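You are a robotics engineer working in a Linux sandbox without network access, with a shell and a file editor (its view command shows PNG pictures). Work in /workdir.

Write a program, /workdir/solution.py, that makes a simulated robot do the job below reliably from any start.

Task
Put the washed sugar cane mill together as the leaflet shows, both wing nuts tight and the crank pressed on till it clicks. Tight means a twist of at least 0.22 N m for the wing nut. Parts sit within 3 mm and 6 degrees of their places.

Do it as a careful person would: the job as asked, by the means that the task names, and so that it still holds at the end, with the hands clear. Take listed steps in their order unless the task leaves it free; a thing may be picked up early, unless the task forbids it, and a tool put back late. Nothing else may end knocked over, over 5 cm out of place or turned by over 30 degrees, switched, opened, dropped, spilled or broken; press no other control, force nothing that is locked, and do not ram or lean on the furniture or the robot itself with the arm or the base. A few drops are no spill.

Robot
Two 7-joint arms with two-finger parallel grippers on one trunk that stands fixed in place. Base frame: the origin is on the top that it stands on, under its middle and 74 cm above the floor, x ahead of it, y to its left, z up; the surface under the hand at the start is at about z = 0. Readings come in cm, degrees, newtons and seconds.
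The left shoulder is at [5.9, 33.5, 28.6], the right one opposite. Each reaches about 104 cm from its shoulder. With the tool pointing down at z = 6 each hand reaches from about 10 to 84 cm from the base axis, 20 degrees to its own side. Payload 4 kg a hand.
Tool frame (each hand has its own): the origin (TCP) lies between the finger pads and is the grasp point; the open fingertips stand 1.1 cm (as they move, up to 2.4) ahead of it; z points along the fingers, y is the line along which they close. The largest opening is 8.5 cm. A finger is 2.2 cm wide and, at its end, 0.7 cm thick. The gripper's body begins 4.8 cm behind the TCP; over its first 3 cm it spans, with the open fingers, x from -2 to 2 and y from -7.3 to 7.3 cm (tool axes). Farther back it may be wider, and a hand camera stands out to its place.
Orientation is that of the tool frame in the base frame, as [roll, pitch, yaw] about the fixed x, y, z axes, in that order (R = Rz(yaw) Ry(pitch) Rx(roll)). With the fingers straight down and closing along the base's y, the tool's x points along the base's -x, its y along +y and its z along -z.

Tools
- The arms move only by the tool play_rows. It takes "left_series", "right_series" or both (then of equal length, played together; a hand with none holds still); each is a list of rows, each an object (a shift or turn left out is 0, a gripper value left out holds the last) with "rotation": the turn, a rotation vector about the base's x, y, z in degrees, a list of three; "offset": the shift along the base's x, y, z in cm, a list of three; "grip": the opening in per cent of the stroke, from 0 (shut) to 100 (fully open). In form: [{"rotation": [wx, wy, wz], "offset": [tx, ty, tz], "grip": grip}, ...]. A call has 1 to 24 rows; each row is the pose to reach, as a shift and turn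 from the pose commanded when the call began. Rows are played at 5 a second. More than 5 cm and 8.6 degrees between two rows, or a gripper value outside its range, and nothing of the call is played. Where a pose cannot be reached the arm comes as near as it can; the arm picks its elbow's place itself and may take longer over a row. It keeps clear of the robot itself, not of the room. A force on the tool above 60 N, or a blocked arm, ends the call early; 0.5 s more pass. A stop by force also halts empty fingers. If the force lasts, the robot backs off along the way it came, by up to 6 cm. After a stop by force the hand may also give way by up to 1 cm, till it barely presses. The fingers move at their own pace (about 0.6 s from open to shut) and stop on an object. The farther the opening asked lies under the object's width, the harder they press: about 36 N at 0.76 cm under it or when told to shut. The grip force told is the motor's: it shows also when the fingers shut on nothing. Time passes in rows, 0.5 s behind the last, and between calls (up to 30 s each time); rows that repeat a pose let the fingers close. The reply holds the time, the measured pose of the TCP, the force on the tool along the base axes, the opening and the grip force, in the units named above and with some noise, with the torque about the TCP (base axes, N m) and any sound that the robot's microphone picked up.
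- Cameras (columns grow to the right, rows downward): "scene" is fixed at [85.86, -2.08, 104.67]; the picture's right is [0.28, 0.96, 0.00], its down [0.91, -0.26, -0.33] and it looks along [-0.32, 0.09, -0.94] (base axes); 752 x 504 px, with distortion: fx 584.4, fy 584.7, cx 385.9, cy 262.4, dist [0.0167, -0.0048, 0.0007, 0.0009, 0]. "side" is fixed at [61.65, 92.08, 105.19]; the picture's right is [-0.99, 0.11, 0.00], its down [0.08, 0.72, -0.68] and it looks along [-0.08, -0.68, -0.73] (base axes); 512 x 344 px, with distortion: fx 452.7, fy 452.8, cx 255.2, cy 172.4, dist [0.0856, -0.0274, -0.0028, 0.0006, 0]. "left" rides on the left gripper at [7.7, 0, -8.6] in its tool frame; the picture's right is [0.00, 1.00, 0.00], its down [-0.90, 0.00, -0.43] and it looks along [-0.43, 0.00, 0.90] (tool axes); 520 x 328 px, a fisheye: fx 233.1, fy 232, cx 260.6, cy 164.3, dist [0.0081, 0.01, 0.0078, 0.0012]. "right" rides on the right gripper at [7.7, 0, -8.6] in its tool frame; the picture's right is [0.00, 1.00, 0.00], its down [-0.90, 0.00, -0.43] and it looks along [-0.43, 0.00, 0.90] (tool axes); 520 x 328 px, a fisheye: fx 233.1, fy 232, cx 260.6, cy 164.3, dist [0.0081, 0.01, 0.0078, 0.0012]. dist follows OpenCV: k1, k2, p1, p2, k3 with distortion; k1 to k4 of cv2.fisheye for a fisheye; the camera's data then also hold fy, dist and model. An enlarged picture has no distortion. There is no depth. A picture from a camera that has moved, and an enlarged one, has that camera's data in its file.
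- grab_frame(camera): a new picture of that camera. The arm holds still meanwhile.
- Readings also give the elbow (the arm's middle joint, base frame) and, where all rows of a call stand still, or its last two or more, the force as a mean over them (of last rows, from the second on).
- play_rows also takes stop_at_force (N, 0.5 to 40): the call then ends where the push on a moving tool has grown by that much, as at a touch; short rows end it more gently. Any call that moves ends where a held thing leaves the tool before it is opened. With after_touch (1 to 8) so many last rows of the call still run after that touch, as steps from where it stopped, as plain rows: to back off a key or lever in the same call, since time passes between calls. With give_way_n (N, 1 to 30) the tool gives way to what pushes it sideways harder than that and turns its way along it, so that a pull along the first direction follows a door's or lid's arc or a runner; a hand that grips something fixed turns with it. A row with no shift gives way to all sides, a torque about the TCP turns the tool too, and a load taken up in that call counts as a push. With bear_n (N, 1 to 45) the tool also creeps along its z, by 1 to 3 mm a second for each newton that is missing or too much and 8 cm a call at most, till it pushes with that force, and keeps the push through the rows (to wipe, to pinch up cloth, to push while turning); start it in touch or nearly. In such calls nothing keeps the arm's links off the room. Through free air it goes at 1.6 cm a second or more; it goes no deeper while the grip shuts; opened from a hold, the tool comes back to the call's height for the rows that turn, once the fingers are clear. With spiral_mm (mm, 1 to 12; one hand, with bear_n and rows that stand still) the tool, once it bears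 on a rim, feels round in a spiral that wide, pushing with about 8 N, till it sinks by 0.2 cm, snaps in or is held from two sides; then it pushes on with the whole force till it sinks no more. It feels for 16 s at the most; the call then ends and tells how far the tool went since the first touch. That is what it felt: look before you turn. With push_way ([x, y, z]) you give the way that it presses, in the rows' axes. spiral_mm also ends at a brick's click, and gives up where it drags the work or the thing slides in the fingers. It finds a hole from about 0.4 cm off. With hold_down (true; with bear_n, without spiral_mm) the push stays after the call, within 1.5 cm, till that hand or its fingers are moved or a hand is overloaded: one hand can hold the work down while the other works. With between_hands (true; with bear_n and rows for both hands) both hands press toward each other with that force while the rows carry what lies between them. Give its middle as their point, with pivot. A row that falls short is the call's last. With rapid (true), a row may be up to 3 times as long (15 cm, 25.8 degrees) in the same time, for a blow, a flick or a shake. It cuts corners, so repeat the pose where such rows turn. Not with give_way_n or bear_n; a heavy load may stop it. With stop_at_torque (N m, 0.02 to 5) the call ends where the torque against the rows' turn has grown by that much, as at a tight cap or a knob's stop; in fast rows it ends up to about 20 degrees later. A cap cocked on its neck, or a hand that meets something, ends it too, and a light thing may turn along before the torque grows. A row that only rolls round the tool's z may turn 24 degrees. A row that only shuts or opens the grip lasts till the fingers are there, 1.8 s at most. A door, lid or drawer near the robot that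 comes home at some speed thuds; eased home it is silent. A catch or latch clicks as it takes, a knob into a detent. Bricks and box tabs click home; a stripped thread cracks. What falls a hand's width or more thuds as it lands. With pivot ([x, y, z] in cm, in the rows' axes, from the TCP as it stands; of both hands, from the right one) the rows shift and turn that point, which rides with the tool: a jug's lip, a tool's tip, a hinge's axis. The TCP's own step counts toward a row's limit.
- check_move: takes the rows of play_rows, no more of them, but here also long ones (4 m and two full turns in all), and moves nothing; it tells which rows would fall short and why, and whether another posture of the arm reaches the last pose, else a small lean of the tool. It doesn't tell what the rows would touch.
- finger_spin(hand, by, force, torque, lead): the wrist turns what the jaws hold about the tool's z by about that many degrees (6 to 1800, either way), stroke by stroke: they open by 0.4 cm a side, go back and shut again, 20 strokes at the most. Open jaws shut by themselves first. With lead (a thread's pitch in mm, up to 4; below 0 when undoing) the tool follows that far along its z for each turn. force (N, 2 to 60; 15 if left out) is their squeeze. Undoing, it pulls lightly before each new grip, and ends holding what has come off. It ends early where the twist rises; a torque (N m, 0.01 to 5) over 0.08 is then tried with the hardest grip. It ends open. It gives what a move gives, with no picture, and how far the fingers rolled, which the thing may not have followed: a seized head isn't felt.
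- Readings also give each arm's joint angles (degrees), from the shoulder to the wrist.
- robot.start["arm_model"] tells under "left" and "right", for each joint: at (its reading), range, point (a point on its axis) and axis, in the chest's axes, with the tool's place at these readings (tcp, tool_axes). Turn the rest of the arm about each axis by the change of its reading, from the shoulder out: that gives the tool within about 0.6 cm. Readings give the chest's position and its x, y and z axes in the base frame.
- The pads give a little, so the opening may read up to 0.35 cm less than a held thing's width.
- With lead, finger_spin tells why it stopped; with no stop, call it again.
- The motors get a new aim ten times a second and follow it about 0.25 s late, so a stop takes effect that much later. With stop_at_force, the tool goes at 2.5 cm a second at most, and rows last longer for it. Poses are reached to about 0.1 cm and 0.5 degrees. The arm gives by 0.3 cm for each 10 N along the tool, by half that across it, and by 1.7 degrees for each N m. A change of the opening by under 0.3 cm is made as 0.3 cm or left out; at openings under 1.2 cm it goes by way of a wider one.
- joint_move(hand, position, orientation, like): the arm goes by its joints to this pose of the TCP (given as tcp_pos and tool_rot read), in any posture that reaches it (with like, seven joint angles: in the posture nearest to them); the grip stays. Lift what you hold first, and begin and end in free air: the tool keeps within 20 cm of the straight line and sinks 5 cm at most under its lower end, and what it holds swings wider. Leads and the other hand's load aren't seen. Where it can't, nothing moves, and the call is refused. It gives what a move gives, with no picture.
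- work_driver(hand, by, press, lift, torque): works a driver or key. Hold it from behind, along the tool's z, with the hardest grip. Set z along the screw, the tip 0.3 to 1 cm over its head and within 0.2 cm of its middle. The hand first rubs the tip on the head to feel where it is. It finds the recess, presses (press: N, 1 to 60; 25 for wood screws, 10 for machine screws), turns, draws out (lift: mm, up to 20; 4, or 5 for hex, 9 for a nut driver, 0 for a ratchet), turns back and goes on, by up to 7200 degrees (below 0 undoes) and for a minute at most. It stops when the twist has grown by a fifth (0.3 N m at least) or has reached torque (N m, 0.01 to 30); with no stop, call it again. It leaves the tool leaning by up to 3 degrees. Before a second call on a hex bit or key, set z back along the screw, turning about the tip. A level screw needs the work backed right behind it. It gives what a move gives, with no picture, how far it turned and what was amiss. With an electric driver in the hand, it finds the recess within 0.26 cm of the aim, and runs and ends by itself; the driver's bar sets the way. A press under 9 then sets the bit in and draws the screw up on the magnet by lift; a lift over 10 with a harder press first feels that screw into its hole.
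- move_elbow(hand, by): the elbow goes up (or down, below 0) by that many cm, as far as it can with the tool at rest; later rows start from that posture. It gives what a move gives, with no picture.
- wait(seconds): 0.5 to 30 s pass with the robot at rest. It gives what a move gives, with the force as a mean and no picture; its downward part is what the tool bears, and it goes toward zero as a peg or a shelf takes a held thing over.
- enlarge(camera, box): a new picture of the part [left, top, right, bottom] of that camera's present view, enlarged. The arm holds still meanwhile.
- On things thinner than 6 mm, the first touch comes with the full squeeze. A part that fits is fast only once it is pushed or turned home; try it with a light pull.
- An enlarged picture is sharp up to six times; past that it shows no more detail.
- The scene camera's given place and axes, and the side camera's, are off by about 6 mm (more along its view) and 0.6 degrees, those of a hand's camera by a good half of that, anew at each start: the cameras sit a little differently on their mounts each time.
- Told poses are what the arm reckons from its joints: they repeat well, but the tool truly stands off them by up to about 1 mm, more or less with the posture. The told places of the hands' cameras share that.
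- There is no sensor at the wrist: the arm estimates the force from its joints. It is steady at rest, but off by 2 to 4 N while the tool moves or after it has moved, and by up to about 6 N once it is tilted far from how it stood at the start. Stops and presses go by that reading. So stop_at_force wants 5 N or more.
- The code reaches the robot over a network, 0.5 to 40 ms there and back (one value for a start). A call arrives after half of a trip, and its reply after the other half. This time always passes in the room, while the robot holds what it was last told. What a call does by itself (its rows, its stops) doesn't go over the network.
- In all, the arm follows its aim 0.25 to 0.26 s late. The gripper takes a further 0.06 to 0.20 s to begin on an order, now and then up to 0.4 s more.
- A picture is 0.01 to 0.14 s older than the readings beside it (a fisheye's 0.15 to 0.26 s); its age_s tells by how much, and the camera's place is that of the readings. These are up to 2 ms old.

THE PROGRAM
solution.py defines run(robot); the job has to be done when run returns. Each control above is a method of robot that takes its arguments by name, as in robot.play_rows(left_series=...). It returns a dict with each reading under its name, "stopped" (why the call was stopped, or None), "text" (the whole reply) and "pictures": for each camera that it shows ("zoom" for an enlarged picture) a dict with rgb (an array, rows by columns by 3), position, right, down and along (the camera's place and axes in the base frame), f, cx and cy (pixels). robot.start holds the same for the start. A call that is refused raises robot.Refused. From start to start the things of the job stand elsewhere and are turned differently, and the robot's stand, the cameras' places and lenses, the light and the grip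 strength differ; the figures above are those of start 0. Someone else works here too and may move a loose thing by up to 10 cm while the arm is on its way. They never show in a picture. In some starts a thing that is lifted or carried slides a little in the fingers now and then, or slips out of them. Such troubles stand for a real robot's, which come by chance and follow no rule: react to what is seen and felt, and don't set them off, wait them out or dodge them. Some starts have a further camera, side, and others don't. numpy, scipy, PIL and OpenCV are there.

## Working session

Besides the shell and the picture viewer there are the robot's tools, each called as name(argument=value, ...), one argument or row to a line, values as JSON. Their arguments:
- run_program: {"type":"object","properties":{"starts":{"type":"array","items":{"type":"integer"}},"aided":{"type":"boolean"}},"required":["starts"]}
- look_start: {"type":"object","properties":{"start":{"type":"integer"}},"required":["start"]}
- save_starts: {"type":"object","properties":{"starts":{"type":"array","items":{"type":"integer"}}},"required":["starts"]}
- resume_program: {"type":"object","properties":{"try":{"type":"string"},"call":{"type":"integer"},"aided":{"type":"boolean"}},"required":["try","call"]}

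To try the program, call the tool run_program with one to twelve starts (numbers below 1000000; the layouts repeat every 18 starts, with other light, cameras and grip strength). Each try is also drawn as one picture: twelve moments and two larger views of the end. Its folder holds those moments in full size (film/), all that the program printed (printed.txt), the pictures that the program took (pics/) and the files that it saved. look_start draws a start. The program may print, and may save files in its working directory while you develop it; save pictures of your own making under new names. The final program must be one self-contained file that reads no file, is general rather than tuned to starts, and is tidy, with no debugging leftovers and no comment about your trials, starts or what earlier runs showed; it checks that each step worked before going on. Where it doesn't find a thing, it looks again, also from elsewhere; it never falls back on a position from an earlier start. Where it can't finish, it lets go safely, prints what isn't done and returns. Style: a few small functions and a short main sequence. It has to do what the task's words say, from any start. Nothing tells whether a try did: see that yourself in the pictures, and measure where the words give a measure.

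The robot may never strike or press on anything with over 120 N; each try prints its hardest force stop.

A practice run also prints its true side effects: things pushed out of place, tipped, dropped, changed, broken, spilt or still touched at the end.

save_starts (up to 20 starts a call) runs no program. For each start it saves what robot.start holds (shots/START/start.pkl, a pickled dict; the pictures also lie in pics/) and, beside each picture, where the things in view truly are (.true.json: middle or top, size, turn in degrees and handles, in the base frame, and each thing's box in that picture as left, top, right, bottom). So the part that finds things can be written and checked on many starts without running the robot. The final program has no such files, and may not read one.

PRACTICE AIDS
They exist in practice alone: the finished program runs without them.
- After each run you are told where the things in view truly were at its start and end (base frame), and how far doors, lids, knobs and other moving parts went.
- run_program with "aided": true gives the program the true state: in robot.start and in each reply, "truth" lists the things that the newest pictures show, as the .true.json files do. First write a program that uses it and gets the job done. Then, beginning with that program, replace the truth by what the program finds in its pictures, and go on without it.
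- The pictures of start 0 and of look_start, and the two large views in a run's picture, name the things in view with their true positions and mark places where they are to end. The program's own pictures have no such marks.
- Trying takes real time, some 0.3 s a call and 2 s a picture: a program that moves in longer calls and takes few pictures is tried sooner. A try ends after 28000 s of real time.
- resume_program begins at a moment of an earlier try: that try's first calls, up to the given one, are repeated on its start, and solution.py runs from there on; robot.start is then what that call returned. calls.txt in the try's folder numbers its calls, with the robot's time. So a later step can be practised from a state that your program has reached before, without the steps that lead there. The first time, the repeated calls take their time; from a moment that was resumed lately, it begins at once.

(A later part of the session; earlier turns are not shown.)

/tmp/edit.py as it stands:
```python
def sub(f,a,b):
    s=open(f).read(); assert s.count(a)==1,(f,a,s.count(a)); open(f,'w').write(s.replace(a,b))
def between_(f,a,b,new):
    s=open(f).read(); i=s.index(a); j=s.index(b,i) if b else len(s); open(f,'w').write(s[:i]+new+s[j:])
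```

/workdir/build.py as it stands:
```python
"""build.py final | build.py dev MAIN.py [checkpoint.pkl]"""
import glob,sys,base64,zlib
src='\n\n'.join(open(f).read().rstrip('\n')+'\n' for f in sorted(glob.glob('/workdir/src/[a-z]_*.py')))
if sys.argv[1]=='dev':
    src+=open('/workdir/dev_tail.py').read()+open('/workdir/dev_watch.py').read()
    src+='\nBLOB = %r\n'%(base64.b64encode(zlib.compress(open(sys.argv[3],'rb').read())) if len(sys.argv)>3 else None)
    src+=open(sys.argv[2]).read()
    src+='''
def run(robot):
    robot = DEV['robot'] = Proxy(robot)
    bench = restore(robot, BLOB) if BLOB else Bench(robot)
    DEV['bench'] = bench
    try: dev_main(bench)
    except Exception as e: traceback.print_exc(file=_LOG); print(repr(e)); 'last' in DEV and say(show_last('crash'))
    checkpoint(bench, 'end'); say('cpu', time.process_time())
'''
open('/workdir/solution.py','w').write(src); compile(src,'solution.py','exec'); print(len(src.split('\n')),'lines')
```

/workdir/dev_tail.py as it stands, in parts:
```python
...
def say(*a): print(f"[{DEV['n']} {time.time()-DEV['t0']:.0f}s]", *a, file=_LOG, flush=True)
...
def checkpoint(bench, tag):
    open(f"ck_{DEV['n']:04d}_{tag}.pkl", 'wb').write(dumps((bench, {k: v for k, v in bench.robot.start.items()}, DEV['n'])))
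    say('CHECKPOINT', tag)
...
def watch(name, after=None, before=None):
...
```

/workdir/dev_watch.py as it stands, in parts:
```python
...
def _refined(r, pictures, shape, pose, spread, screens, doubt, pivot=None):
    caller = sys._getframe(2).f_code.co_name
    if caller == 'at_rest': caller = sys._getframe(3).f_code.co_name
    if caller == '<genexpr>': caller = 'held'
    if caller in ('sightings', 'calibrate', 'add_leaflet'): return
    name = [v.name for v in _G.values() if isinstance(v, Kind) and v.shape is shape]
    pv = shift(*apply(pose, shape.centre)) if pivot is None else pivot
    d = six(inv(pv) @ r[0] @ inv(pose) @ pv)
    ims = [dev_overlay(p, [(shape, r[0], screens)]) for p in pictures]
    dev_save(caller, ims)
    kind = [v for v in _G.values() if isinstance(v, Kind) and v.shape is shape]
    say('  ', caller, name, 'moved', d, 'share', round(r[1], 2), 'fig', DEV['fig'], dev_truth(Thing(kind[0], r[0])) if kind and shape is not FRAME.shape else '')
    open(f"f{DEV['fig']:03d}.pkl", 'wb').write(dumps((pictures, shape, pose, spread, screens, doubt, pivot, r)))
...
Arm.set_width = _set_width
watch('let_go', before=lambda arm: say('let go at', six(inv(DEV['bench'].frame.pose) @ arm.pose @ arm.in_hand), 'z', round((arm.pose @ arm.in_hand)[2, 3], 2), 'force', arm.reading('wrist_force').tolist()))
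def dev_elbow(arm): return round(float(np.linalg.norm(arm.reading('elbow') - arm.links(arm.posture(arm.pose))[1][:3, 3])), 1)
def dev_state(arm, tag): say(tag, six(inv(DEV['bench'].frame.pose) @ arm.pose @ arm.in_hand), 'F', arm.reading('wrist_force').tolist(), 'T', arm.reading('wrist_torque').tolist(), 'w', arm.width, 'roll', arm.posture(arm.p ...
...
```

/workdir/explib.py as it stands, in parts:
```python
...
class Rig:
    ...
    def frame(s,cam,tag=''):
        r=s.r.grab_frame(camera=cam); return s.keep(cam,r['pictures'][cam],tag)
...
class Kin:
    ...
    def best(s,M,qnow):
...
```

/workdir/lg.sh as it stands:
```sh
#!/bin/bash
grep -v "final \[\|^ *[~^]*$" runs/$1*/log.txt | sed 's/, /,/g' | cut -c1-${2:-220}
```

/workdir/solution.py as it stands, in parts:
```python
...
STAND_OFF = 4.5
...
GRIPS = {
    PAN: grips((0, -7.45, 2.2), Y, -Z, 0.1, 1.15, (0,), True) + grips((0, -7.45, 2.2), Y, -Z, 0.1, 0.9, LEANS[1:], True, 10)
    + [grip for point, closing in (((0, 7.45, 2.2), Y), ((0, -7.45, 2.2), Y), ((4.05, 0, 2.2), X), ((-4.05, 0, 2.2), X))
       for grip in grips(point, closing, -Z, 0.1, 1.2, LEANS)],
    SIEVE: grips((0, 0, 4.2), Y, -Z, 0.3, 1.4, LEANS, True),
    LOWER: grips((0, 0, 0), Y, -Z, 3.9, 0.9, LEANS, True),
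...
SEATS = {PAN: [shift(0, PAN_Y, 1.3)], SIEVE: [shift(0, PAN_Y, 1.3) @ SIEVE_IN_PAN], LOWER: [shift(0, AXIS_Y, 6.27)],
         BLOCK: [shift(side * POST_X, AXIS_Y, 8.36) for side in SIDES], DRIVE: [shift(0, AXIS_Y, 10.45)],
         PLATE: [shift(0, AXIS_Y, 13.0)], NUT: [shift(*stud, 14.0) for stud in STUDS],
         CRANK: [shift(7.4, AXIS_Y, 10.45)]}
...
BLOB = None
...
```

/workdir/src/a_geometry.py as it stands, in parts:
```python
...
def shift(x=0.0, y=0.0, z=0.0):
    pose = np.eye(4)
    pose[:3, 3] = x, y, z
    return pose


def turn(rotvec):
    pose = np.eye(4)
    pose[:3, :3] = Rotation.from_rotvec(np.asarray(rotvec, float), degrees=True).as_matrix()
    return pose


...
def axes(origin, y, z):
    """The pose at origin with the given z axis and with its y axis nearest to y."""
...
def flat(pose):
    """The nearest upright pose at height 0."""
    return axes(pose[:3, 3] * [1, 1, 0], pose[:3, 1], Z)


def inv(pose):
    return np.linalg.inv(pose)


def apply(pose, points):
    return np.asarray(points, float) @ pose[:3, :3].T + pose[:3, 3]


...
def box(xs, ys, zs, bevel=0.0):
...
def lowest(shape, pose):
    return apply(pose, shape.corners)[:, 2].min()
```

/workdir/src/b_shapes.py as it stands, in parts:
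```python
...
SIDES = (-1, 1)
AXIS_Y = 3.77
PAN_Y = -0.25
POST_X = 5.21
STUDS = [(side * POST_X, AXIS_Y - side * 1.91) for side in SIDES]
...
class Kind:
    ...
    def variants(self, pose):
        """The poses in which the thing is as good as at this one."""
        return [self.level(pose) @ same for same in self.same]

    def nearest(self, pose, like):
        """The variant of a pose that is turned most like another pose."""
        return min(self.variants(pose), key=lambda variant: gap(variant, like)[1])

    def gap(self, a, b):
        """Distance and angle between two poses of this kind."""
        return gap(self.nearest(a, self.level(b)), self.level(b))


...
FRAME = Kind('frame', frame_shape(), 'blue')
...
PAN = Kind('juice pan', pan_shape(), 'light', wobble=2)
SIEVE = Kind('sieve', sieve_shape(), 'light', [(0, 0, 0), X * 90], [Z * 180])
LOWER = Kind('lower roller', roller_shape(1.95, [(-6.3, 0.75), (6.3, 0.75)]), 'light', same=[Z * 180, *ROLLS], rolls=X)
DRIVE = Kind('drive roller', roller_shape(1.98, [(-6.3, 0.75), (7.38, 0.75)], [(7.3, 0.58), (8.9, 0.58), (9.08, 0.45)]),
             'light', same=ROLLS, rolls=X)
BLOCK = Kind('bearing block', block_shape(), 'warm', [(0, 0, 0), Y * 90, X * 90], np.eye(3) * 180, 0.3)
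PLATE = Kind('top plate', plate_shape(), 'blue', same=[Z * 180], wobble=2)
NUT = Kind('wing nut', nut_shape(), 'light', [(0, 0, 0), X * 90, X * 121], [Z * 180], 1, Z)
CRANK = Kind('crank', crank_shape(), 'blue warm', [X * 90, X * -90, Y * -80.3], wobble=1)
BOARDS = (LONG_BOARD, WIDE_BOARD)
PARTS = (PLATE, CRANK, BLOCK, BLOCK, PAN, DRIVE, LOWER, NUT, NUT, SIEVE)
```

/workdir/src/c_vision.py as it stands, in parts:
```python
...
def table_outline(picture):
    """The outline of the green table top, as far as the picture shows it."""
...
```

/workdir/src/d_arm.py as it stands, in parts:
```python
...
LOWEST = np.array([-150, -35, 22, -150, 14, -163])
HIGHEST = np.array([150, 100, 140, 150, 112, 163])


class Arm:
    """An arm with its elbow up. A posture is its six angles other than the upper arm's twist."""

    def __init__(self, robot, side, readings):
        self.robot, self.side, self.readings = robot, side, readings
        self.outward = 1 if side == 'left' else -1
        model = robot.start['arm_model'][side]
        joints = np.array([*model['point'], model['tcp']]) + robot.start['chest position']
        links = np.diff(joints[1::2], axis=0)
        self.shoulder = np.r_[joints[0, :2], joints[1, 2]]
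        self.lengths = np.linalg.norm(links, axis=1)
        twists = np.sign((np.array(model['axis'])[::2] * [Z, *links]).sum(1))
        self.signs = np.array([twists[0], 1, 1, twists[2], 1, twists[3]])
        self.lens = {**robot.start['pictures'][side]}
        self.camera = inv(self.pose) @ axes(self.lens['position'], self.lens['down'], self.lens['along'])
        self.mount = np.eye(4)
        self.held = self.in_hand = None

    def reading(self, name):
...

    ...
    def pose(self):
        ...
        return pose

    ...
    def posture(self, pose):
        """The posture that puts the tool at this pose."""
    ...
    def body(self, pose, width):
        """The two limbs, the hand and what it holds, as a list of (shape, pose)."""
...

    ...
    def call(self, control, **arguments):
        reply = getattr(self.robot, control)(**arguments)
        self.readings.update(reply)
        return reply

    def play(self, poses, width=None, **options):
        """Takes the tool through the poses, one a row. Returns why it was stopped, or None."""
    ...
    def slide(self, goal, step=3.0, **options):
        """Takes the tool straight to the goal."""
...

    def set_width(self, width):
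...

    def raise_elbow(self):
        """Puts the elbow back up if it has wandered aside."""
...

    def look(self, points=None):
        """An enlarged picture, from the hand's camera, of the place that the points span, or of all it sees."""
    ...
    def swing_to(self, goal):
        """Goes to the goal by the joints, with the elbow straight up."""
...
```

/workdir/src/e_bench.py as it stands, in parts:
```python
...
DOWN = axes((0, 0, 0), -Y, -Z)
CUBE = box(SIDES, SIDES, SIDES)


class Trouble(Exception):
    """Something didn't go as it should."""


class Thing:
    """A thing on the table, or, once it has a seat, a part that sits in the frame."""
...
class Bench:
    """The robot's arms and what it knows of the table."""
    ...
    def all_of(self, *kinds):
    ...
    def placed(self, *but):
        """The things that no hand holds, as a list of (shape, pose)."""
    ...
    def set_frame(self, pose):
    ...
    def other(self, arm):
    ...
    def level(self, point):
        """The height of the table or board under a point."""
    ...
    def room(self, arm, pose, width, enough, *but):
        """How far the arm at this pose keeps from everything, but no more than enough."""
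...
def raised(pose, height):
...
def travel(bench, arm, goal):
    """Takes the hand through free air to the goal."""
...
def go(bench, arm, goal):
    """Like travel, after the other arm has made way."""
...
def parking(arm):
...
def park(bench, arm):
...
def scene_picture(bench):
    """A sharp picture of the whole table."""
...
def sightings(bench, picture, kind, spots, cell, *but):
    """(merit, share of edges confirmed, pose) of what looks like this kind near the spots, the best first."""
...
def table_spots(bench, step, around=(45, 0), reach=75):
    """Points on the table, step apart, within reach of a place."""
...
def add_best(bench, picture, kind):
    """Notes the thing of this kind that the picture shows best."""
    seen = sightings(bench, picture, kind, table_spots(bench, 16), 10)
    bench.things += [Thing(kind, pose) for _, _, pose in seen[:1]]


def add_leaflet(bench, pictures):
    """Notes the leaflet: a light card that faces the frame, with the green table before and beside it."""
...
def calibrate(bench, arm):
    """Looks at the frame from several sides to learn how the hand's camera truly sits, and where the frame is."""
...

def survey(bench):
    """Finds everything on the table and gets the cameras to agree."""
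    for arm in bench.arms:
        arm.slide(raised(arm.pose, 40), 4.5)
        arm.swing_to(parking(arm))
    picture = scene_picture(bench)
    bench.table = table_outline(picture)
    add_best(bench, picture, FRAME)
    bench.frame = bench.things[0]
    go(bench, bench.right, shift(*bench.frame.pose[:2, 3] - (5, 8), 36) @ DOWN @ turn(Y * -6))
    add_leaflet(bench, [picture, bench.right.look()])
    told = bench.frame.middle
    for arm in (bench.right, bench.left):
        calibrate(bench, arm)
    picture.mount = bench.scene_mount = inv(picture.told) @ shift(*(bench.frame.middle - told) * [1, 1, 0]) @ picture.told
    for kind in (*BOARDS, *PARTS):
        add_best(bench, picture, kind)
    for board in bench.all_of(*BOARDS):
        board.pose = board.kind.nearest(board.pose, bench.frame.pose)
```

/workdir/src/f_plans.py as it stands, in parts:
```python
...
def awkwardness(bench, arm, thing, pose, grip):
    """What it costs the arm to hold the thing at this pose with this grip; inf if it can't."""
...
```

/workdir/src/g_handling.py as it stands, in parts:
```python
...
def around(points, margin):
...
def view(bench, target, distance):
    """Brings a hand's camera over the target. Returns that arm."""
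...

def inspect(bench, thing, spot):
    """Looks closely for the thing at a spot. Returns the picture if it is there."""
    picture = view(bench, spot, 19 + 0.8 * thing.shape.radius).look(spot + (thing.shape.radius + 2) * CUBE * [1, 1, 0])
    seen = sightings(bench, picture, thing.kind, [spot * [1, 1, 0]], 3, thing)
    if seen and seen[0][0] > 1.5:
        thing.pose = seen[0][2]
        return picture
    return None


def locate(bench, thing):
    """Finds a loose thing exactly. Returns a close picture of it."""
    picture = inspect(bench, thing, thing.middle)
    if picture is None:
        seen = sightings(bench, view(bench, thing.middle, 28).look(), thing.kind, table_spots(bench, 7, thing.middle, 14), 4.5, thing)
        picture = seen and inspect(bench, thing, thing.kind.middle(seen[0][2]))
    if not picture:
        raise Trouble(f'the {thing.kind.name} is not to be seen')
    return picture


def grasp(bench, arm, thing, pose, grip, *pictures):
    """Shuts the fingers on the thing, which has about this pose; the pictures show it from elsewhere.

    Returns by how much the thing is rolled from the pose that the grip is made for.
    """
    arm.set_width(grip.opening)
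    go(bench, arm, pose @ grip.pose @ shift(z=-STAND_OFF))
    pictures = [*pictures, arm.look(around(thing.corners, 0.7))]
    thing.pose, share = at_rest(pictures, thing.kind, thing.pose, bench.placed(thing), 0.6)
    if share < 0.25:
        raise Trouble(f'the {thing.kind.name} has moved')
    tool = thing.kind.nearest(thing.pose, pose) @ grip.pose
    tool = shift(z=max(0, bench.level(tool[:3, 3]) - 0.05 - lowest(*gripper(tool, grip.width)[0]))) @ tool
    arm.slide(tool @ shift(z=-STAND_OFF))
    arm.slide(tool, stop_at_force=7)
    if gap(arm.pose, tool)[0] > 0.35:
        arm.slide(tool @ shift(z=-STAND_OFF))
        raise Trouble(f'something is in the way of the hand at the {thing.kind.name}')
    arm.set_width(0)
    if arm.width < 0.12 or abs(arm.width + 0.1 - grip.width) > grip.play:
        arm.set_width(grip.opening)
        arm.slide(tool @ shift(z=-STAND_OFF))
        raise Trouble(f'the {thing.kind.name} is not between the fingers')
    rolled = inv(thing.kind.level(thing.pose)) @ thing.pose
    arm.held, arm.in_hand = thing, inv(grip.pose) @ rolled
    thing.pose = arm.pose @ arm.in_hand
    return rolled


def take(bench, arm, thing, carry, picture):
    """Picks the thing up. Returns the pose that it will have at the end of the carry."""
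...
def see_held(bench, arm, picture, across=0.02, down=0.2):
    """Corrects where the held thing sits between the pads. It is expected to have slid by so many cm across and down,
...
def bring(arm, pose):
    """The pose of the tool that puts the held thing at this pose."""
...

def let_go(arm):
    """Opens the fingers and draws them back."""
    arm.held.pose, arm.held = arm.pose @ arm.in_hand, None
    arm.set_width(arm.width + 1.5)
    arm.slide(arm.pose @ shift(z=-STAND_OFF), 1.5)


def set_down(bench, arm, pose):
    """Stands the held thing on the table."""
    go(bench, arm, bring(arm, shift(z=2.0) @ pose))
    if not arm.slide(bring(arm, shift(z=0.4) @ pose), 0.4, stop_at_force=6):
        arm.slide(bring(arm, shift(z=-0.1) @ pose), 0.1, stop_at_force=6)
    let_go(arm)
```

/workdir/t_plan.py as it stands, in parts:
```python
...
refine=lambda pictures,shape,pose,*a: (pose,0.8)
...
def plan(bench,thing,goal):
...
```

```bash
cd /workdir && cat > /tmp/m.py <<'E'
def dev_main(bench):
    seat=SEATS[CRANK][0]
    arm=[a for a in bench.arms if a.held][0]; other=bench.other(arm); way=bench.frame.pose[:3,0]
    def tru():
        T={t['name']:t for c in (arm.side,'scene') for t in bench.robot.grab_frame(camera=c)['truth']}
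        say([(n[-6:],apply(inv(bench.frame.pose),T[n]['centre']).round(2).tolist(),T[n]['tilt']) for n in ('mill crank','fluted drive roller','blue mill frame') if n in T], other.reading('wrist_force'))
    tru()
    arm.slide(bring(arm,bench.frame.pose@shift(x=0.2)@seat),0.5,stop_at_force=7); dev_state(arm,'touch'); tru()
    for k in range(12):
        r=arm.call('play_rows',**{arm.side+'_series':[{'offset':(-0.25*way).tolist()}]*3}); dev_state(arm,'step'); tru()
        if 'snap' in r['text']: say(list(r.keys())); say(r['text'][-300:]); break
    arm.slide(shift(*way*(0.25*k))@arm.pose,0.3); dev_state(arm,'back')
    arm.set_width(4); dev_state(arm,'open'); tru(); arm.call('wait',seconds=2); tru(); arm.set_width(0); dev_state(arm,'shut')
    arm.play([shift(*way*0.6)@arm.pose]*3); dev_state(arm,'pulled'); tru()
    arm.set_width(4); dev_state(arm,'open'); tru()
E
python3 build.py dev /tmp/m.py runs/026_start4/ck_0702_lined.pkl
```

```text
1573 lines
```

resume_program(
  try="026_start4",
  call=702,
  aided=true,
)

```text
start 4: the program ran to its end; ended at 1041 s after 37 calls; force stops 0; side effects: mill top is still touched; picture: runs/028_start4/film.png
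truly, at the start (base frame, cm): blue mill frame middle [52.2, -6.7, 7.6], turned 102.0 degrees; juice pan middle [50.5, -40.3, 1.9], turned 90.0 degrees; sieve plate middle [58.0, -27.0, 2.9], turned 90.0 degrees; grooved lower roller middle [47.5, 25.5, 2.8], turned 179.0 degrees; fluted drive roller middle [40.0, 26.9, 2.8], turned -180.0 degrees; brass bearing block middle [54.3, -46.8, 1.6], turned 79.0 degrees; brass bearing block middle [52.3, -24.7, 2.4], turned 112.0 degrees; blue top plate middle [38.8, -28.2, 1.6], turned 137.0 degrees; wing nut middle [55.3, 31.5, 1.6], turned -87.0 degrees; wing nut middle [56.9, 41.3, 0.8], turned 154.0 degrees; mill crank middle [59.1, 22.3, 2.1], turned 180.0 degrees; long dark parts board middle [51.0, 26.5, 0.8], turned 90.0 degrees; wide dark parts board middle [50.5, -32.5, 0.9], turned 90.0 degrees; cane mill leaflet middle [19.2, -6.0, 13.3], turned 91.0 degrees
truly, at the end (base frame, cm): blue mill frame middle [52.2, -6.7, 7.6], turned 102.0 degrees; juice pan middle [52.5, -6.5, 2.5], turned 102.0 degrees; sieve plate middle [55.9, -5.7, 3.9], turned 102.0 degrees; grooved lower roller middle [48.6, -7.6, 6.4], turned 13.0 degrees; fluted drive roller middle [48.2, -6.0, 10.6], turned 12.0 degrees; brass bearing block middle [49.7, -12.6, 8.5], turned 102.0 degrees; blue top plate middle [48.6, -7.4, 12.6], turned -77.0 degrees; wing nut middle [49.3, -2.0, 14.9], turned -53.0 degrees; wing nut middle [47.8, -13.0, 14.9], turned -138.0 degrees; mill crank middle [45.9, 4.1, 6.8], turned -149.0 degrees; long dark parts board middle [51.0, 26.5, 0.8], turned 90.0 degrees; cane mill leaflet middle [19.2, -6.0, 13.3], turned 91.0 degrees; wide dark parts board middle [50.5, -32.5, 0.9], turned 90.0 degrees
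```

```bash
cd /workdir && ./lg.sh 028 600
```

```text
[704 3s] [(' crank',[14.39,3.67,6.81],90),('roller',[1.5,3.76,10.61],90),(' frame',[-0.05,-0.0,7.61],0)] [ 3.8  2.6 -0.3]
[705 5s] touch [7.65,3.73,10.54,0.1,-0.1,0.0] F [-1.4,1.3,-2.3] T [0.13,-0.13,0.11] w 2.55 roll -24.0 elbow 6.6 1024.4
[707 6s] [(' crank',[11.93,3.7,6.81],90),('roller',[1.4,3.78,10.61],90),(' frame',[-0.05,-0.0,7.61],0)] [ 3.9  2.7 -0.3]
[708 8s] step [7.45,3.78,10.56,-0.0,0.1,0.1] F [-0.8,1.2,-0.6] T [0.24,-0.14,0.19] w 2.55 roll -24.0 elbow 6.6 1025.6
[710 10s] [(' crank',[11.74,3.75,6.81],90),('roller',[1.18,3.73,10.61],90),(' frame',[-0.05,-0.0,7.61],0)] [ 1.1  1.8 -0.9]
[711 12s] step [7.4,3.75,10.54,0.1,-0.1,0.2] F [-2.0,4.6,1.1] T [0.41,-0.03,0.14] w 2.55 roll -24.0 elbow 6.6 1026.9
[713 13s] [(' crank',[11.74,3.75,6.81],90),('roller',[1.18,3.73,10.61],90),(' frame',[-0.05,-0.0,7.61],0)] [ 3.8  2.6 -0.2]
[714 15s] step [7.39,3.72,10.52,0.1,-0.2,0.2] F [-3.5,8.1,0.6] T [0.36,-0.02,0.07] w 2.55 roll -24.0 elbow 6.6 1028.1
[716 17s] [(' crank',[11.74,3.75,6.81],90),('roller',[1.18,3.73,10.61],90),(' frame',[-0.05,-0.0,7.61],0)] [ 1.   1.8 -1. ]
[717 19s] step [7.37,3.73,10.5,0.2,-0.3,0.3] F [-4.6,12.0,1.7] T [0.39,0.0,0.05] w 2.55 roll -25.0 elbow 6.5 1029.3
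[719 20s] [(' crank',[11.74,3.75,6.81],90),('roller',[1.18,3.73,10.61],90),(' frame',[-0.05,-0.0,7.61],0)] [ 3.8  2.5 -0.4]
[720 21s] step [7.36,3.7,10.47,0.2,-0.6,0.3] F [-7.0,17.2,4.0] T [0.47,0.07,-0.01] w 2.55 roll -25.0 elbow 6.6 1030.5
[722 23s] [(' crank',[11.74,3.75,6.81],90),('roller',[1.18,3.73,10.61],90),(' frame',[-0.05,-0.0,7.61],0)] [ 1.1  1.8 -1. ]
[723 24s]     play_rows heard: snap
[723 24s] step [7.11,3.75,10.53,0.1,-0.7,0.2] F [-6.7,15.9,3.7] T [0.52,-0.02,0.07] w 2.55 roll -26.0 elbow 6.6 1031.7
[725 26s] [(' crank',[11.64,3.77,6.81],90),('roller',[1.18,3.73,10.61],90),(' frame',[-0.05,-0.0,7.61],0)] [2.7 2.  0.4]
[725 26s] ['stopped','text','time_s','left_tcp_pos','left_tool_rot','left_wrist_force','left_mean force','left_wrist_torque','left_gripper_width','left_gripper_force','left_joint angles','left_elbow','right_tcp_pos','right_tool_rot','right_wrist_force','right_mean force','right_wrist_torque','right_gripper_width','right_gripper_force','right_joint angles','right_elbow',"left joints allow a turn about the tool's z of",'chest position','chest axes','heard','truth','pictures']
[725 26s] ht_gripper_force: 35.7
right_joint angles: [22.8,35.2,-12.8,89.8,8.9,56.0,-115.4]
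right_elbow: [28.51,-24.21,63.01]
left joints allow a turn about the tool's z of: [200.0,-240.0]
chest position: [-0.0,-0.01,28.58]
chest axes: [[1.0,0.0,0.0],[0.0,1.0,0.0],[0.0,0.0,1.0]]
heard: snap
[726 28s] back [7.23,3.78,10.56,-0.1,0.2,0.2] F [0.9,-3.2,-1.8] T [0.21,-0.14,0.26] w 2.55 roll -24.0 elbow 6.6 1033.3
[727 29s] open [7.36,3.81,10.56,-0.1,0.2,0.2] F [-1.3,-1.7,0.9] T [0.25,-0.25,0.19] w 3.95 roll -23.0 elbow 6.6 1034.3
[729 31s] [(' crank',[11.74,3.75,6.81],90),('roller',[1.4,3.78,10.61],90),(' frame',[-0.05,-0.0,7.61],0)] [ 1.1  1.8 -1. ]
[732 35s] [(' crank',[11.74,3.75,6.81],90),('roller',[1.4,3.78,10.61],90),(' frame',[-0.05,-0.0,7.61],0)] [ 3.9  2.6 -0.4]
[733 37s]    shut to 2.55 [-0.8,-1.8,0.7]
[733 37s] shut [7.37,3.8,10.56,-0.1,0.2,0.2] F [-0.8,-1.8,0.7] T [0.24,-0.25,0.16] w 2.55 roll -23.0 elbow 6.6 1038.1
[734 39s] pulled [7.51,3.8,10.59,-0.1,0.5,0.1] F [1.4,-10.3,-0.2] T [0.17,-0.47,0.32] w 2.55 roll -23.0 elbow 6.5 1039.3
[736 41s] [(' crank',[11.86,3.82,6.81],90),('roller',[1.5,3.76,10.61],90),(' frame',[-0.05,-0.0,7.61],0)] [ 3.8  2.6 -0.4]
[737 43s] open [7.51,3.8,10.57,-0.1,0.5,0.2] F [-1.9,-1.5,0.0] T [0.19,-0.39,0.2] w 3.95 roll -23.0 elbow 6.5 1040.7
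[739 44s] [(' crank',[11.86,3.82,6.81],90),('roller',[1.5,3.76,10.61],90),(' frame',[-0.05,-0.0,7.61],0)] [ 3.9  2.6 -0.4]
[739 44s] CHECKPOINT end
[739 44s] cpu 1.384380064
```

```bash
cd /workdir && python3 - <<'E'
exec(open('/tmp/edit.py').read())
D='src/d_arm.py'
sub(D,'''HIGHEST = np.array([150, 100, 140, 150, 112, 163])

''','''HIGHEST = np.array([150, 100, 140, 150, 112, 163])
EMPTY = 0.12


class Trouble(Exception):
    """Something didn't go as it should."""

''')
sub(D,'''        self.held = self.in_hand = None
''','''        self.held = self.in_hand = self.taken_from = None
        self.heard = ''
''')
sub(D,'''        reply = getattr(self.robot, control)(**arguments)
        self.readings.update(reply)
        return reply
''','''        """Uses a control of the robot, and notices if the held thing is gone."""
        reply = getattr(self.robot, control)(**arguments)
        self.readings.update(reply)
        self.heard += str(reply.get('heard') or '')
        if self.held and self.width < EMPTY:
            lost, self.held = self.held, None
            if lost.seat is None:
                lost.pose = shift(z=-lowest(lost.shape, self.pose @ self.in_hand)) @ self.pose @ self.in_hand
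            raise Trouble(f'the {lost.kind.name} has left the fingers')
        return reply
''')
E_='src/e_bench.py'
sub(E_,'''class Trouble(Exception):
    """Something didn't go as it should."""


''','')
sub(E_,"CUBE = box(SIDES, SIDES, SIDES)\n","CUBE = box(SIDES, SIDES, SIDES)\nNOWHERE = shift(z=-1000)\n")
sub(E_,'''    """Notes the thing of this kind that the picture shows best."""
    seen = sightings(bench, picture, kind, table_spots(bench, 16), 10)
    bench.things += [Thing(kind, pose) for _, _, pose in seen[:1]]
''','''    """Notes the thing of this kind that the picture shows best. Returns the merit of that sighting."""
    merit, _, pose = (*sightings(bench, picture, kind, table_spots(bench, 16), 10), (0, 0, NOWHERE))[0]
    bench.things.append(Thing(kind, pose))
    return merit
''')
between_(E_,'def survey(',None,'''def survey(bench):
    """Gets the cameras to agree and notes everything on the table. Returns the parts that it isn't sure of."""
    for arm in bench.arms:
        arm.slide(raised(arm.pose, 40), 4.5)
        arm.swing_to(parking(arm))
    picture = scene_picture(bench)
    bench.table, bench.things = table_outline(picture), []
    if add_best(bench, picture, FRAME) < 1:
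        raise Trouble('the frame is not to be seen')
    bench.frame = bench.things[0]
    go(bench, bench.right, shift(*bench.frame.pose[:2, 3] - (5, 8), 36) @ DOWN @ turn(Y * -6))
    add_leaflet(bench, [picture, bench.right.look()])
    told = bench.frame.middle
    for arm in (bench.right, bench.left):
        calibrate(bench, arm)
    picture.mount = bench.scene_mount = inv(picture.told) @ shift(*(bench.frame.middle - told) * [1, 1, 0]) @ picture.pose
    for kind in BOARDS:
        add_best(bench, picture, kind)
        bench.things[-1].pose = kind.nearest(bench.things[-1].pose, bench.frame.pose)
    return [bench.things[-1] for kind in PARTS if add_best(bench, picture, kind) < 1.9]
''')
G='src/g_handling.py'
between_(G,'def inspect(','def grasp(','''def inspect(bench, thing, spot):
    """Looks closely for the thing at a spot on the table. Returns the picture if it is there."""
    size, middle = thing.shape.radius, np.r_[spot[:2], bench.level(spot) + 1.5]
    picture = view(bench, middle, 19 + 0.8 * size).look(middle + (size + 2) * CUBE * [1, 1, 0])
    seen = sightings(bench, picture, thing.kind, [middle * [1, 1, 0]], 3, thing)
    if seen and seen[0][0] > 1.6:
        thing.pose = seen[0][2]
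        return picture
    return None


def guesses(bench, thing):
    """Spots where the thing may be: where it was, then what wide views show near there, from afar and all over."""
    def shown(picture, spots, cell):
        return [thing.kind.middle(pose) for merit, _, pose in sightings(bench, picture, thing.kind, spots, cell, thing)[:1]
                if merit > 1.0]

    def near(spot):
        try:
            return shown(view(bench, spot * [1, 1, 0], 30).look(), table_spots(bench, 7, spot, 14), 4.5)
        except Trouble:
            return []

    if thing.pose is not NOWHERE:
        yield thing.middle
        yield from near(thing.middle)
    for arm in bench.arms:
        park(bench, arm)
    yield from shown(scene_picture(bench), table_spots(bench, 16), 10)
    for spot in (*(board.middle for board in bench.all_of(*BOARDS)), *table_spots(bench, 26, reach=55)):
        yield from near(spot)


def locate(bench, thing):
    """Finds a loose thing exactly. Returns a close picture of it."""
    for spot in guesses(bench, thing):
        picture = inspect(bench, thing, spot)
        if picture:
            return picture
    thing.pose = NOWHERE
    raise Trouble(f'the {thing.kind.name} is not to be seen')


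''')
sub(G,"arm.width < 0.12 or","arm.width < EMPTY or")
sub(G,"    arm.held, arm.in_hand = thing, inv(grip.pose) @ rolled\n    thing.pose = arm.pose @ arm.in_hand\n","    arm.held, arm.in_hand = thing, inv(grip.pose) @ rolled\n    thing.pose = arm.taken_from = arm.pose @ arm.in_hand\n")
E
cat > src/h_steps.py <<'E'
# ---------------------------------------------------------------- fitting the parts

# The places of the parts in the frame's axes, in the leaflet's order; a nut's is where its thread begins.
SEATS = {PAN: [shift(0, PAN_Y, 1.4)], SIEVE: [shift(0, PAN_Y - 3.5, 1.8)], LOWER: [shift(0, AXIS_Y, 6.35)],
         BLOCK: [shift(side * POST_X, AXIS_Y, 8.45) for side in SIDES], DRIVE: [shift(0, AXIS_Y, 10.55)],
         PLATE: [shift(0, AXIS_Y, 13.0)], NUT: [shift(*stud, 14.4) for stud in STUDS],
         CRANK: [shift(7.4, AXIS_Y, 10.55)]}
# The heights over its seat at which a part is lined up anew; it is lowered to the last one.
HEIGHTS = {PAN: (12.5, 1.3, 0), SIEVE: (2.6, 0), LOWER: (8.0, 0), BLOCK: (6.6, 4.2), DRIVE: (3.8, 0), PLATE: (2.7, 0),
           NUT: (1.3, 0), CRANK: (0,)}
OVER_MILL = 16.5
NUT_HOME = 13.8
TIGHT = 0.45


def see_frame(bench, arm, picture):
    """Corrects the frame's pose from a picture of the hand's camera."""
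    frame = bench.frame
    screens = bench.placed(frame) + arm.body(arm.pose, arm.width)[4:]
    pose, share = refine([picture], frame.shape, flat(frame.pose), [0.2, 0.2, 0.05, 0.1, 0.1, 0.4], screens, 0.8)
    if share < 0.3:
        raise Trouble('the frame is not where it was')
    bench.set_frame(pose)


def come_over(bench, arm, place):
    """Carries the held part over a place in the frame's axes, high enough to clear the mill."""
    tool = bring(arm, bench.frame.pose @ place)
    rise = OVER_MILL - min(lowest(*piece) for piece in arm.body(tool, arm.width))
    while rise > 1 and arm.slack(shift(z=rise) @ tool) < 3:
        rise -= 1
    go(bench, arm, shift(z=max(rise, 1)) @ tool)


def line_up(bench, arm, place):
    """Brings the held part to a place in the frame's axes, by sight of both."""
    thing = arm.held
    for _ in range(3):
        thing.pose = arm.pose @ arm.in_hand
        corners = np.vstack([thing.corners, apply(bench.frame.pose @ shift(z=-2) @ place, thing.shape.corners)])
        picture = arm.look(around(corners, 0.5 + 3 / thing.shape.radius))
        see_frame(bench, arm, picture)
        see_held(bench, arm, picture)
        goal = bring(arm, bench.frame.pose @ place)
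        miss = gap(arm.pose, goal)
        arm.slide(goal, 1.5)
        if miss[0] < 0.15 and miss[1] < 1.0:
            return


def ease_in(arm, goal, way, short):
    """Moves the held part along way to the tool's goal, feeling round for the opening if it stops too far short."""
    arm.slide(goal, 0.5, stop_at_force=7)
    if (goal - arm.pose)[:3, 3] @ way > short:
        arm.slide(shift(*way * -0.2) @ arm.pose)
        arm.play([arm.pose] * 3, bear_n=6, spiral_mm=4, push_way=way.tolist())
    if (goal - arm.pose)[:3, 3] @ way > short:
        raise Trouble(f'the {arm.held.kind.name} does not go in')


def lower_in(bench, arm, seat):
    """Lowers the held part into its seat."""
    heights = HEIGHTS[arm.held.kind]
    come_over(bench, arm, shift(z=heights[0]) @ seat)
    for here, there in zip(heights, heights[1:]):
        line_up(bench, arm, shift(z=here) @ seat)
        ease_in(arm, bring(arm, bench.frame.pose @ shift(z=there - 0.1) @ seat), -Z, 0.5)


def hold_mill(bench, arm):
    """Steadies the mill by its top plate, as far from the other arm as it can."""
    plate = bench.all_of(PLATE)[0]
    cost, tool, grip = min(((awkwardness(bench, arm, plate, pose, grip)
                             - 20 * bench.room(arm, pose @ grip.pose, grip.opening, 4, *bench.things), pose @ grip.pose, grip)
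                            for pose in PLATE.variants(plate.pose) for grip in GRIPS[PLATE]), key=lambda option: option[0])
    if cost == np.inf:
        raise Trouble('no hand can hold the mill')
    arm.set_width(grip.opening)
    travel(bench, arm, tool @ shift(z=-STAND_OFF))
    arm.slide(tool, stop_at_force=7)
    arm.set_width(0)
    arm.held, arm.in_hand = plate, inv(grip.pose)
    if abs(arm.width - grip.width) > grip.play:
        raise Trouble('the top plate is not between the fingers')


def is_fast(arm, way):
    """Pulls lightly at the held thing. Tells whether it stays, and leaves it in the middle of its play."""
    start = arm.pose[:3, 3]
    arm.play([shift(*way * 0.9) @ arm.pose] * 3)
    moved_by = (arm.pose[:3, 3] - start) @ way
    arm.play([shift(*way * -0.75) @ arm.pose] * 3)
    return moved_by < 0.6


def press_on(bench, arm, seat):
    """Presses the held crank onto the shaft till it clicks, while the other hand holds the mill."""
    come_over(bench, arm, shift(x=3.2) @ seat)
    line_up(bench, arm, shift(x=3.2) @ seat)
    hold_mill(bench, bench.other(arm))
    line_up(bench, arm, shift(x=2.6) @ seat)
    inward, arm.heard = -bench.frame.pose[:3, 0], ''
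    ease_in(arm, bring(arm, bench.frame.pose @ seat), inward, 0.8)
    for force in (30, 42):
        arm.play([arm.pose] * 12, bear_n=force, push_way=inward.tolist())
        if 'snap' in arm.heard:
            break
    if not is_fast(arm, -inward):
        raise Trouble('the crank does not click on')


def twist(arm):
    """The torque with which the held thing resists a turn about the tool's z."""
    return -arm.reading('wrist_torque') @ arm.pose[:3, 2]


def is_tight(arm):
    """Turns the nut on by small steps from a slack start. Tells whether it resists with the torque wanted."""
    slack = twist(arm)
    for _ in range(5):
        arm.play([arm.pose @ turn(Z * 3)] * 3)
        if twist(arm) - slack > TIGHT:
            return True
    return False


def tighten(bench, nut):
    """Turns a nut down its stud, half a turn to a grip, till it is tight."""
    grip = GRIPS[NUT][0]
    cost, arm, pose = min(((awkwardness(bench, arm, nut, pose, grip), arm, pose)
                           for arm in bench.arms for pose in NUT.variants(nut.pose)), key=lambda option: option[0])
    if cost == np.inf:
        raise Trouble('no hand can turn the wing nut')
    grasp(bench, arm, nut, pose, grip)
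    place = nut.seat[:3, 3].copy()
    for _ in range(24):
        angles = np.linspace(0, min(180, 90 - arm.posture(arm.pose)[5]), 24)[1:]
        stopped = angles[0] > 0 and arm.play([arm.pose @ turn(Z * angle) for angle in angles], stop_at_torque=0.4)
        tight = stopped and is_tight(arm)
        place[2] = NUT_HOME if tight else max(place[2] - 0.04, NUT_HOME + 0.1)
        nut.seat = axes(place, (inv(bench.frame.pose) @ arm.pose @ arm.in_hand)[:3, 1], Z)
        if tight:
            return let_go(bench, arm)
        if arm.posture(arm.pose)[5] > 45:
            arm.set_width(4.6)
            arm.play([arm.pose @ turn(Z * -22.5 * k) for k in range(1, 9)], rapid=True)
            arm.raise_elbow()
            arm.slide(bring(arm, bench.frame.pose @ nut.seat @ turn(Z * 180)))
            arm.set_width(0)
    raise Trouble('the wing nut does not get tight')


def check_seat(bench, arm, thing):
    """Looks whether a part that the hand has let go of sits in its place."""
    picture = arm.look(around(thing.corners, 1.0))
    screens = bench.placed(thing)
    near, far = (refine([picture], thing.shape, thing.pose, spread, screens, doubt)
                 for spread, doubt in (([0.1, 0.1, 0.03, 0.2, 0.2, 1], 0.4), ([0.3, 0.3, 0.6, 4, 4, 4], 1.2)))
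    return near, far


def fit_part(bench, thing, seat):
    """Carries a part to its seat, by way of the table where it needs another grip."""
    above = shift(z=HEIGHTS[thing.kind][-1])
    yaws = range(0, 180, 15) if thing.kind is NUT else [0]
    for _ in range(4):
        picture = locate(bench, thing)
        arm, carry, final = plan(bench, thing, [bench.frame.pose @ above @ seat @ turn(Z * yaw) for yaw in yaws])
        end = take(bench, arm, thing, carry, picture)
        if final:
            seat = inv(bench.frame.pose @ above) @ end
            (press_on if thing.kind is CRANK else lower_in)(bench, arm, seat)
            thing.seat = seat
            for hand in (arm, bench.other(arm)):
                let_go(bench, hand)
            return check_seat(bench, arm, thing)
        set_down(bench, arm, end)
    raise Trouble(f'the {thing.kind.name} does not come to lie so that it can be fitted')
E
cat > src/i_main.py <<'E'
# ---------------------------------------------------------------- the job

def free_hands(bench):
    """Puts what the hands hold back where it came from, or else just lets go of it."""
    for arm in bench.arms:
        arm.call('wait', seconds=0.5)
        if arm.held and arm.held.seat is None:
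            away = bench.frame.pose[:3, 0] if arm.held.kind is CRANK else Z
            arm.slide(shift(*away * 3) @ arm.pose, 0.5)
            set_down(bench, arm, arm.taken_from)
        let_go(bench, arm)


def attempt(bench, tries, step, *arguments):
    """Does a step, setting things in order and trying again when it goes wrong."""
    for _ in range(tries):
        try:
            free_hands(bench)
            return step(bench, *arguments)
        except (Trouble, bench.robot.Refused) as trouble:
            print(f'{step.__name__}: {trouble}')
    raise Trouble(f'{step.__name__} failed {tries} times')


def assemble(bench):
    for thing in attempt(bench, 2, survey):
        attempt(bench, 2, locate, thing)
    for kind, seats in SEATS.items():
        for thing, seat in zip(bench.all_of(kind), seats):
            attempt(bench, 6, fit_part, thing, seat)
            if kind is NUT:
                attempt(bench, 3, tighten, thing)
    for arm in bench.arms:
        attempt(bench, 2, park, arm)


def run(robot):
    bench = Bench(robot)
    try:
        assemble(bench)
    except Trouble as trouble:
        print(trouble)
E
python3 - <<'E'
exec(open('/tmp/edit.py').read())
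import os; os.chdir('/workdir')
between_('src/g_handling.py','def let_go(','def set_down(','''def let_go(bench, arm):
    """Opens the fingers, if they hold anything, and draws them back."""
    if arm.held:
        arm.held.pose, arm.held = arm.pose @ arm.in_hand, None
        bench.set_frame(bench.frame.pose)
        arm.set_width(arm.width + 1.5)
        arm.slide(arm.pose @ shift(z=-STAND_OFF), 1.5)


''')
sub('src/g_handling.py',"    let_go(arm)\n","    let_go(bench, arm)\n")
sub('dev_watch.py',"watch('let_go', before=lambda arm: say(","watch('let_go', before=lambda bench, arm: arm.held and say(")
open('dev_watch.py','a').write('''
def print(*a, **k): say('PRINT', *a) if 'file' not in k else __import__('builtins').print(*a, **k)
watch('press_on', lambda r, bench, arm, seat: dev_state(arm, 'pressed'))
watch('is_fast', lambda r, arm, way: dev_state(arm, f'fast {r}'), lambda arm, way: dev_state(arm, 'snapped'))
watch('hold_mill', lambda r, bench, arm: say('holder', arm.posture(arm.pose).round().tolist(), arm.reading('wrist_force').tolist()))
watch('add_best', lambda r, bench, picture, kind: say('merit', kind.name, round(float(r), 2)))
_cnt = {}
watch('fit_part', lambda r, bench, thing, seat: checkpoint(bench, thing.kind.name.split()[-1]))
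watch('tighten', lambda r, bench, thing: checkpoint(bench, 'tight'))
watch('survey', lambda r, bench: checkpoint(bench, 'survey'))
''')
sub('dev_watch.py',"    if caller == '<genexpr>': caller = 'held'","    if caller == '<genexpr>': caller = sys._getframe(3).f_code.co_name.replace('see_', '')")
E
cat > m_all.py <<'E'
def dev_main(bench):
    if not BLOB:
        for thing in attempt(bench, 2, survey):
            attempt(bench, 2, locate, thing)
    for kind, seats in SEATS.items():
        for thing, seat in zip(bench.all_of(kind), seats):
            if thing.seat is None: attempt(bench, 3, fit_part, thing, seat)
            if kind is NUT and thing.seat[2, 3] > NUT_HOME + 0.01: attempt(bench, 2, tighten, thing)
    for arm in bench.arms:
        attempt(bench, 2, park, arm)
    say('ALL DONE')
E
grep -n "print" dev_tail.py build.py | head; python3 build.py dev m_all.py; cat t_plan.py | sed -n 18,32p
```

```text
dev_tail.py:35:def say(*a): print(f"[{DEV['n']} {time.time()-DEV['t0']:.0f}s]", *a, file=_LOG, flush=True)
build.py:14:    except Exception as e: traceback.print_exc(file=_LOG); print(repr(e)); 'last' in DEV and say(show_last('crash'))
build.py:17:open('/workdir/solution.py','w').write(src); compile(src,'solution.py','exec'); print(len(src.split('\n')),'lines')
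1714 lines
        DEV['stop']=DEV.get('stop',0)-('stop_at_torque' in k)
        return {'stopped':'torque' if 'stop_at_torque' in k and DEV['stop']<=0 else None}
Arm.raise_elbow=lambda self: None
Arm.look=lambda self,points=None: 'pic'
refine=lambda pictures,shape,pose,*a: (pose,0.8)
sightings=lambda bench,picture,kind,spots,cell,thing: [(3,0.8,thing.pose)]
_plan=plan
def plan(bench,thing,goal):
    t0=time.time(); arm,c,final=_plan(bench,thing,goal); DEV['w']=c.grip.width
    DEV['out'].append(f"{arm.side[0]}{(GRIPS[thing.kind]+[c.grip]).index(c.grip) if c.grip.play<1 else 'P'}"+('' if final else f"@{c.end[0,3]:.0f},{c.end[1,3]:.0f}")+f"({c.cost:.0f}"+(f" {time.time()-t0:.0f}s)" if time.time()-t0>3 else ')'))
    return arm,c,final
KINDS=[globals()[k] for k in sys.argv[1].split(',')] if sys.argv[1]!='all' else [PAN,SIEVE,LOWER,BLOCK,DRIVE,PLATE,NUT,CRANK]
is_tight=lambda arm: True
for s in map(int,sys.argv[2:]):
    b=load_ck(f'benches/{s}.pkl'); b.robot=sim=Sim(b); DEV['out']=[]
```

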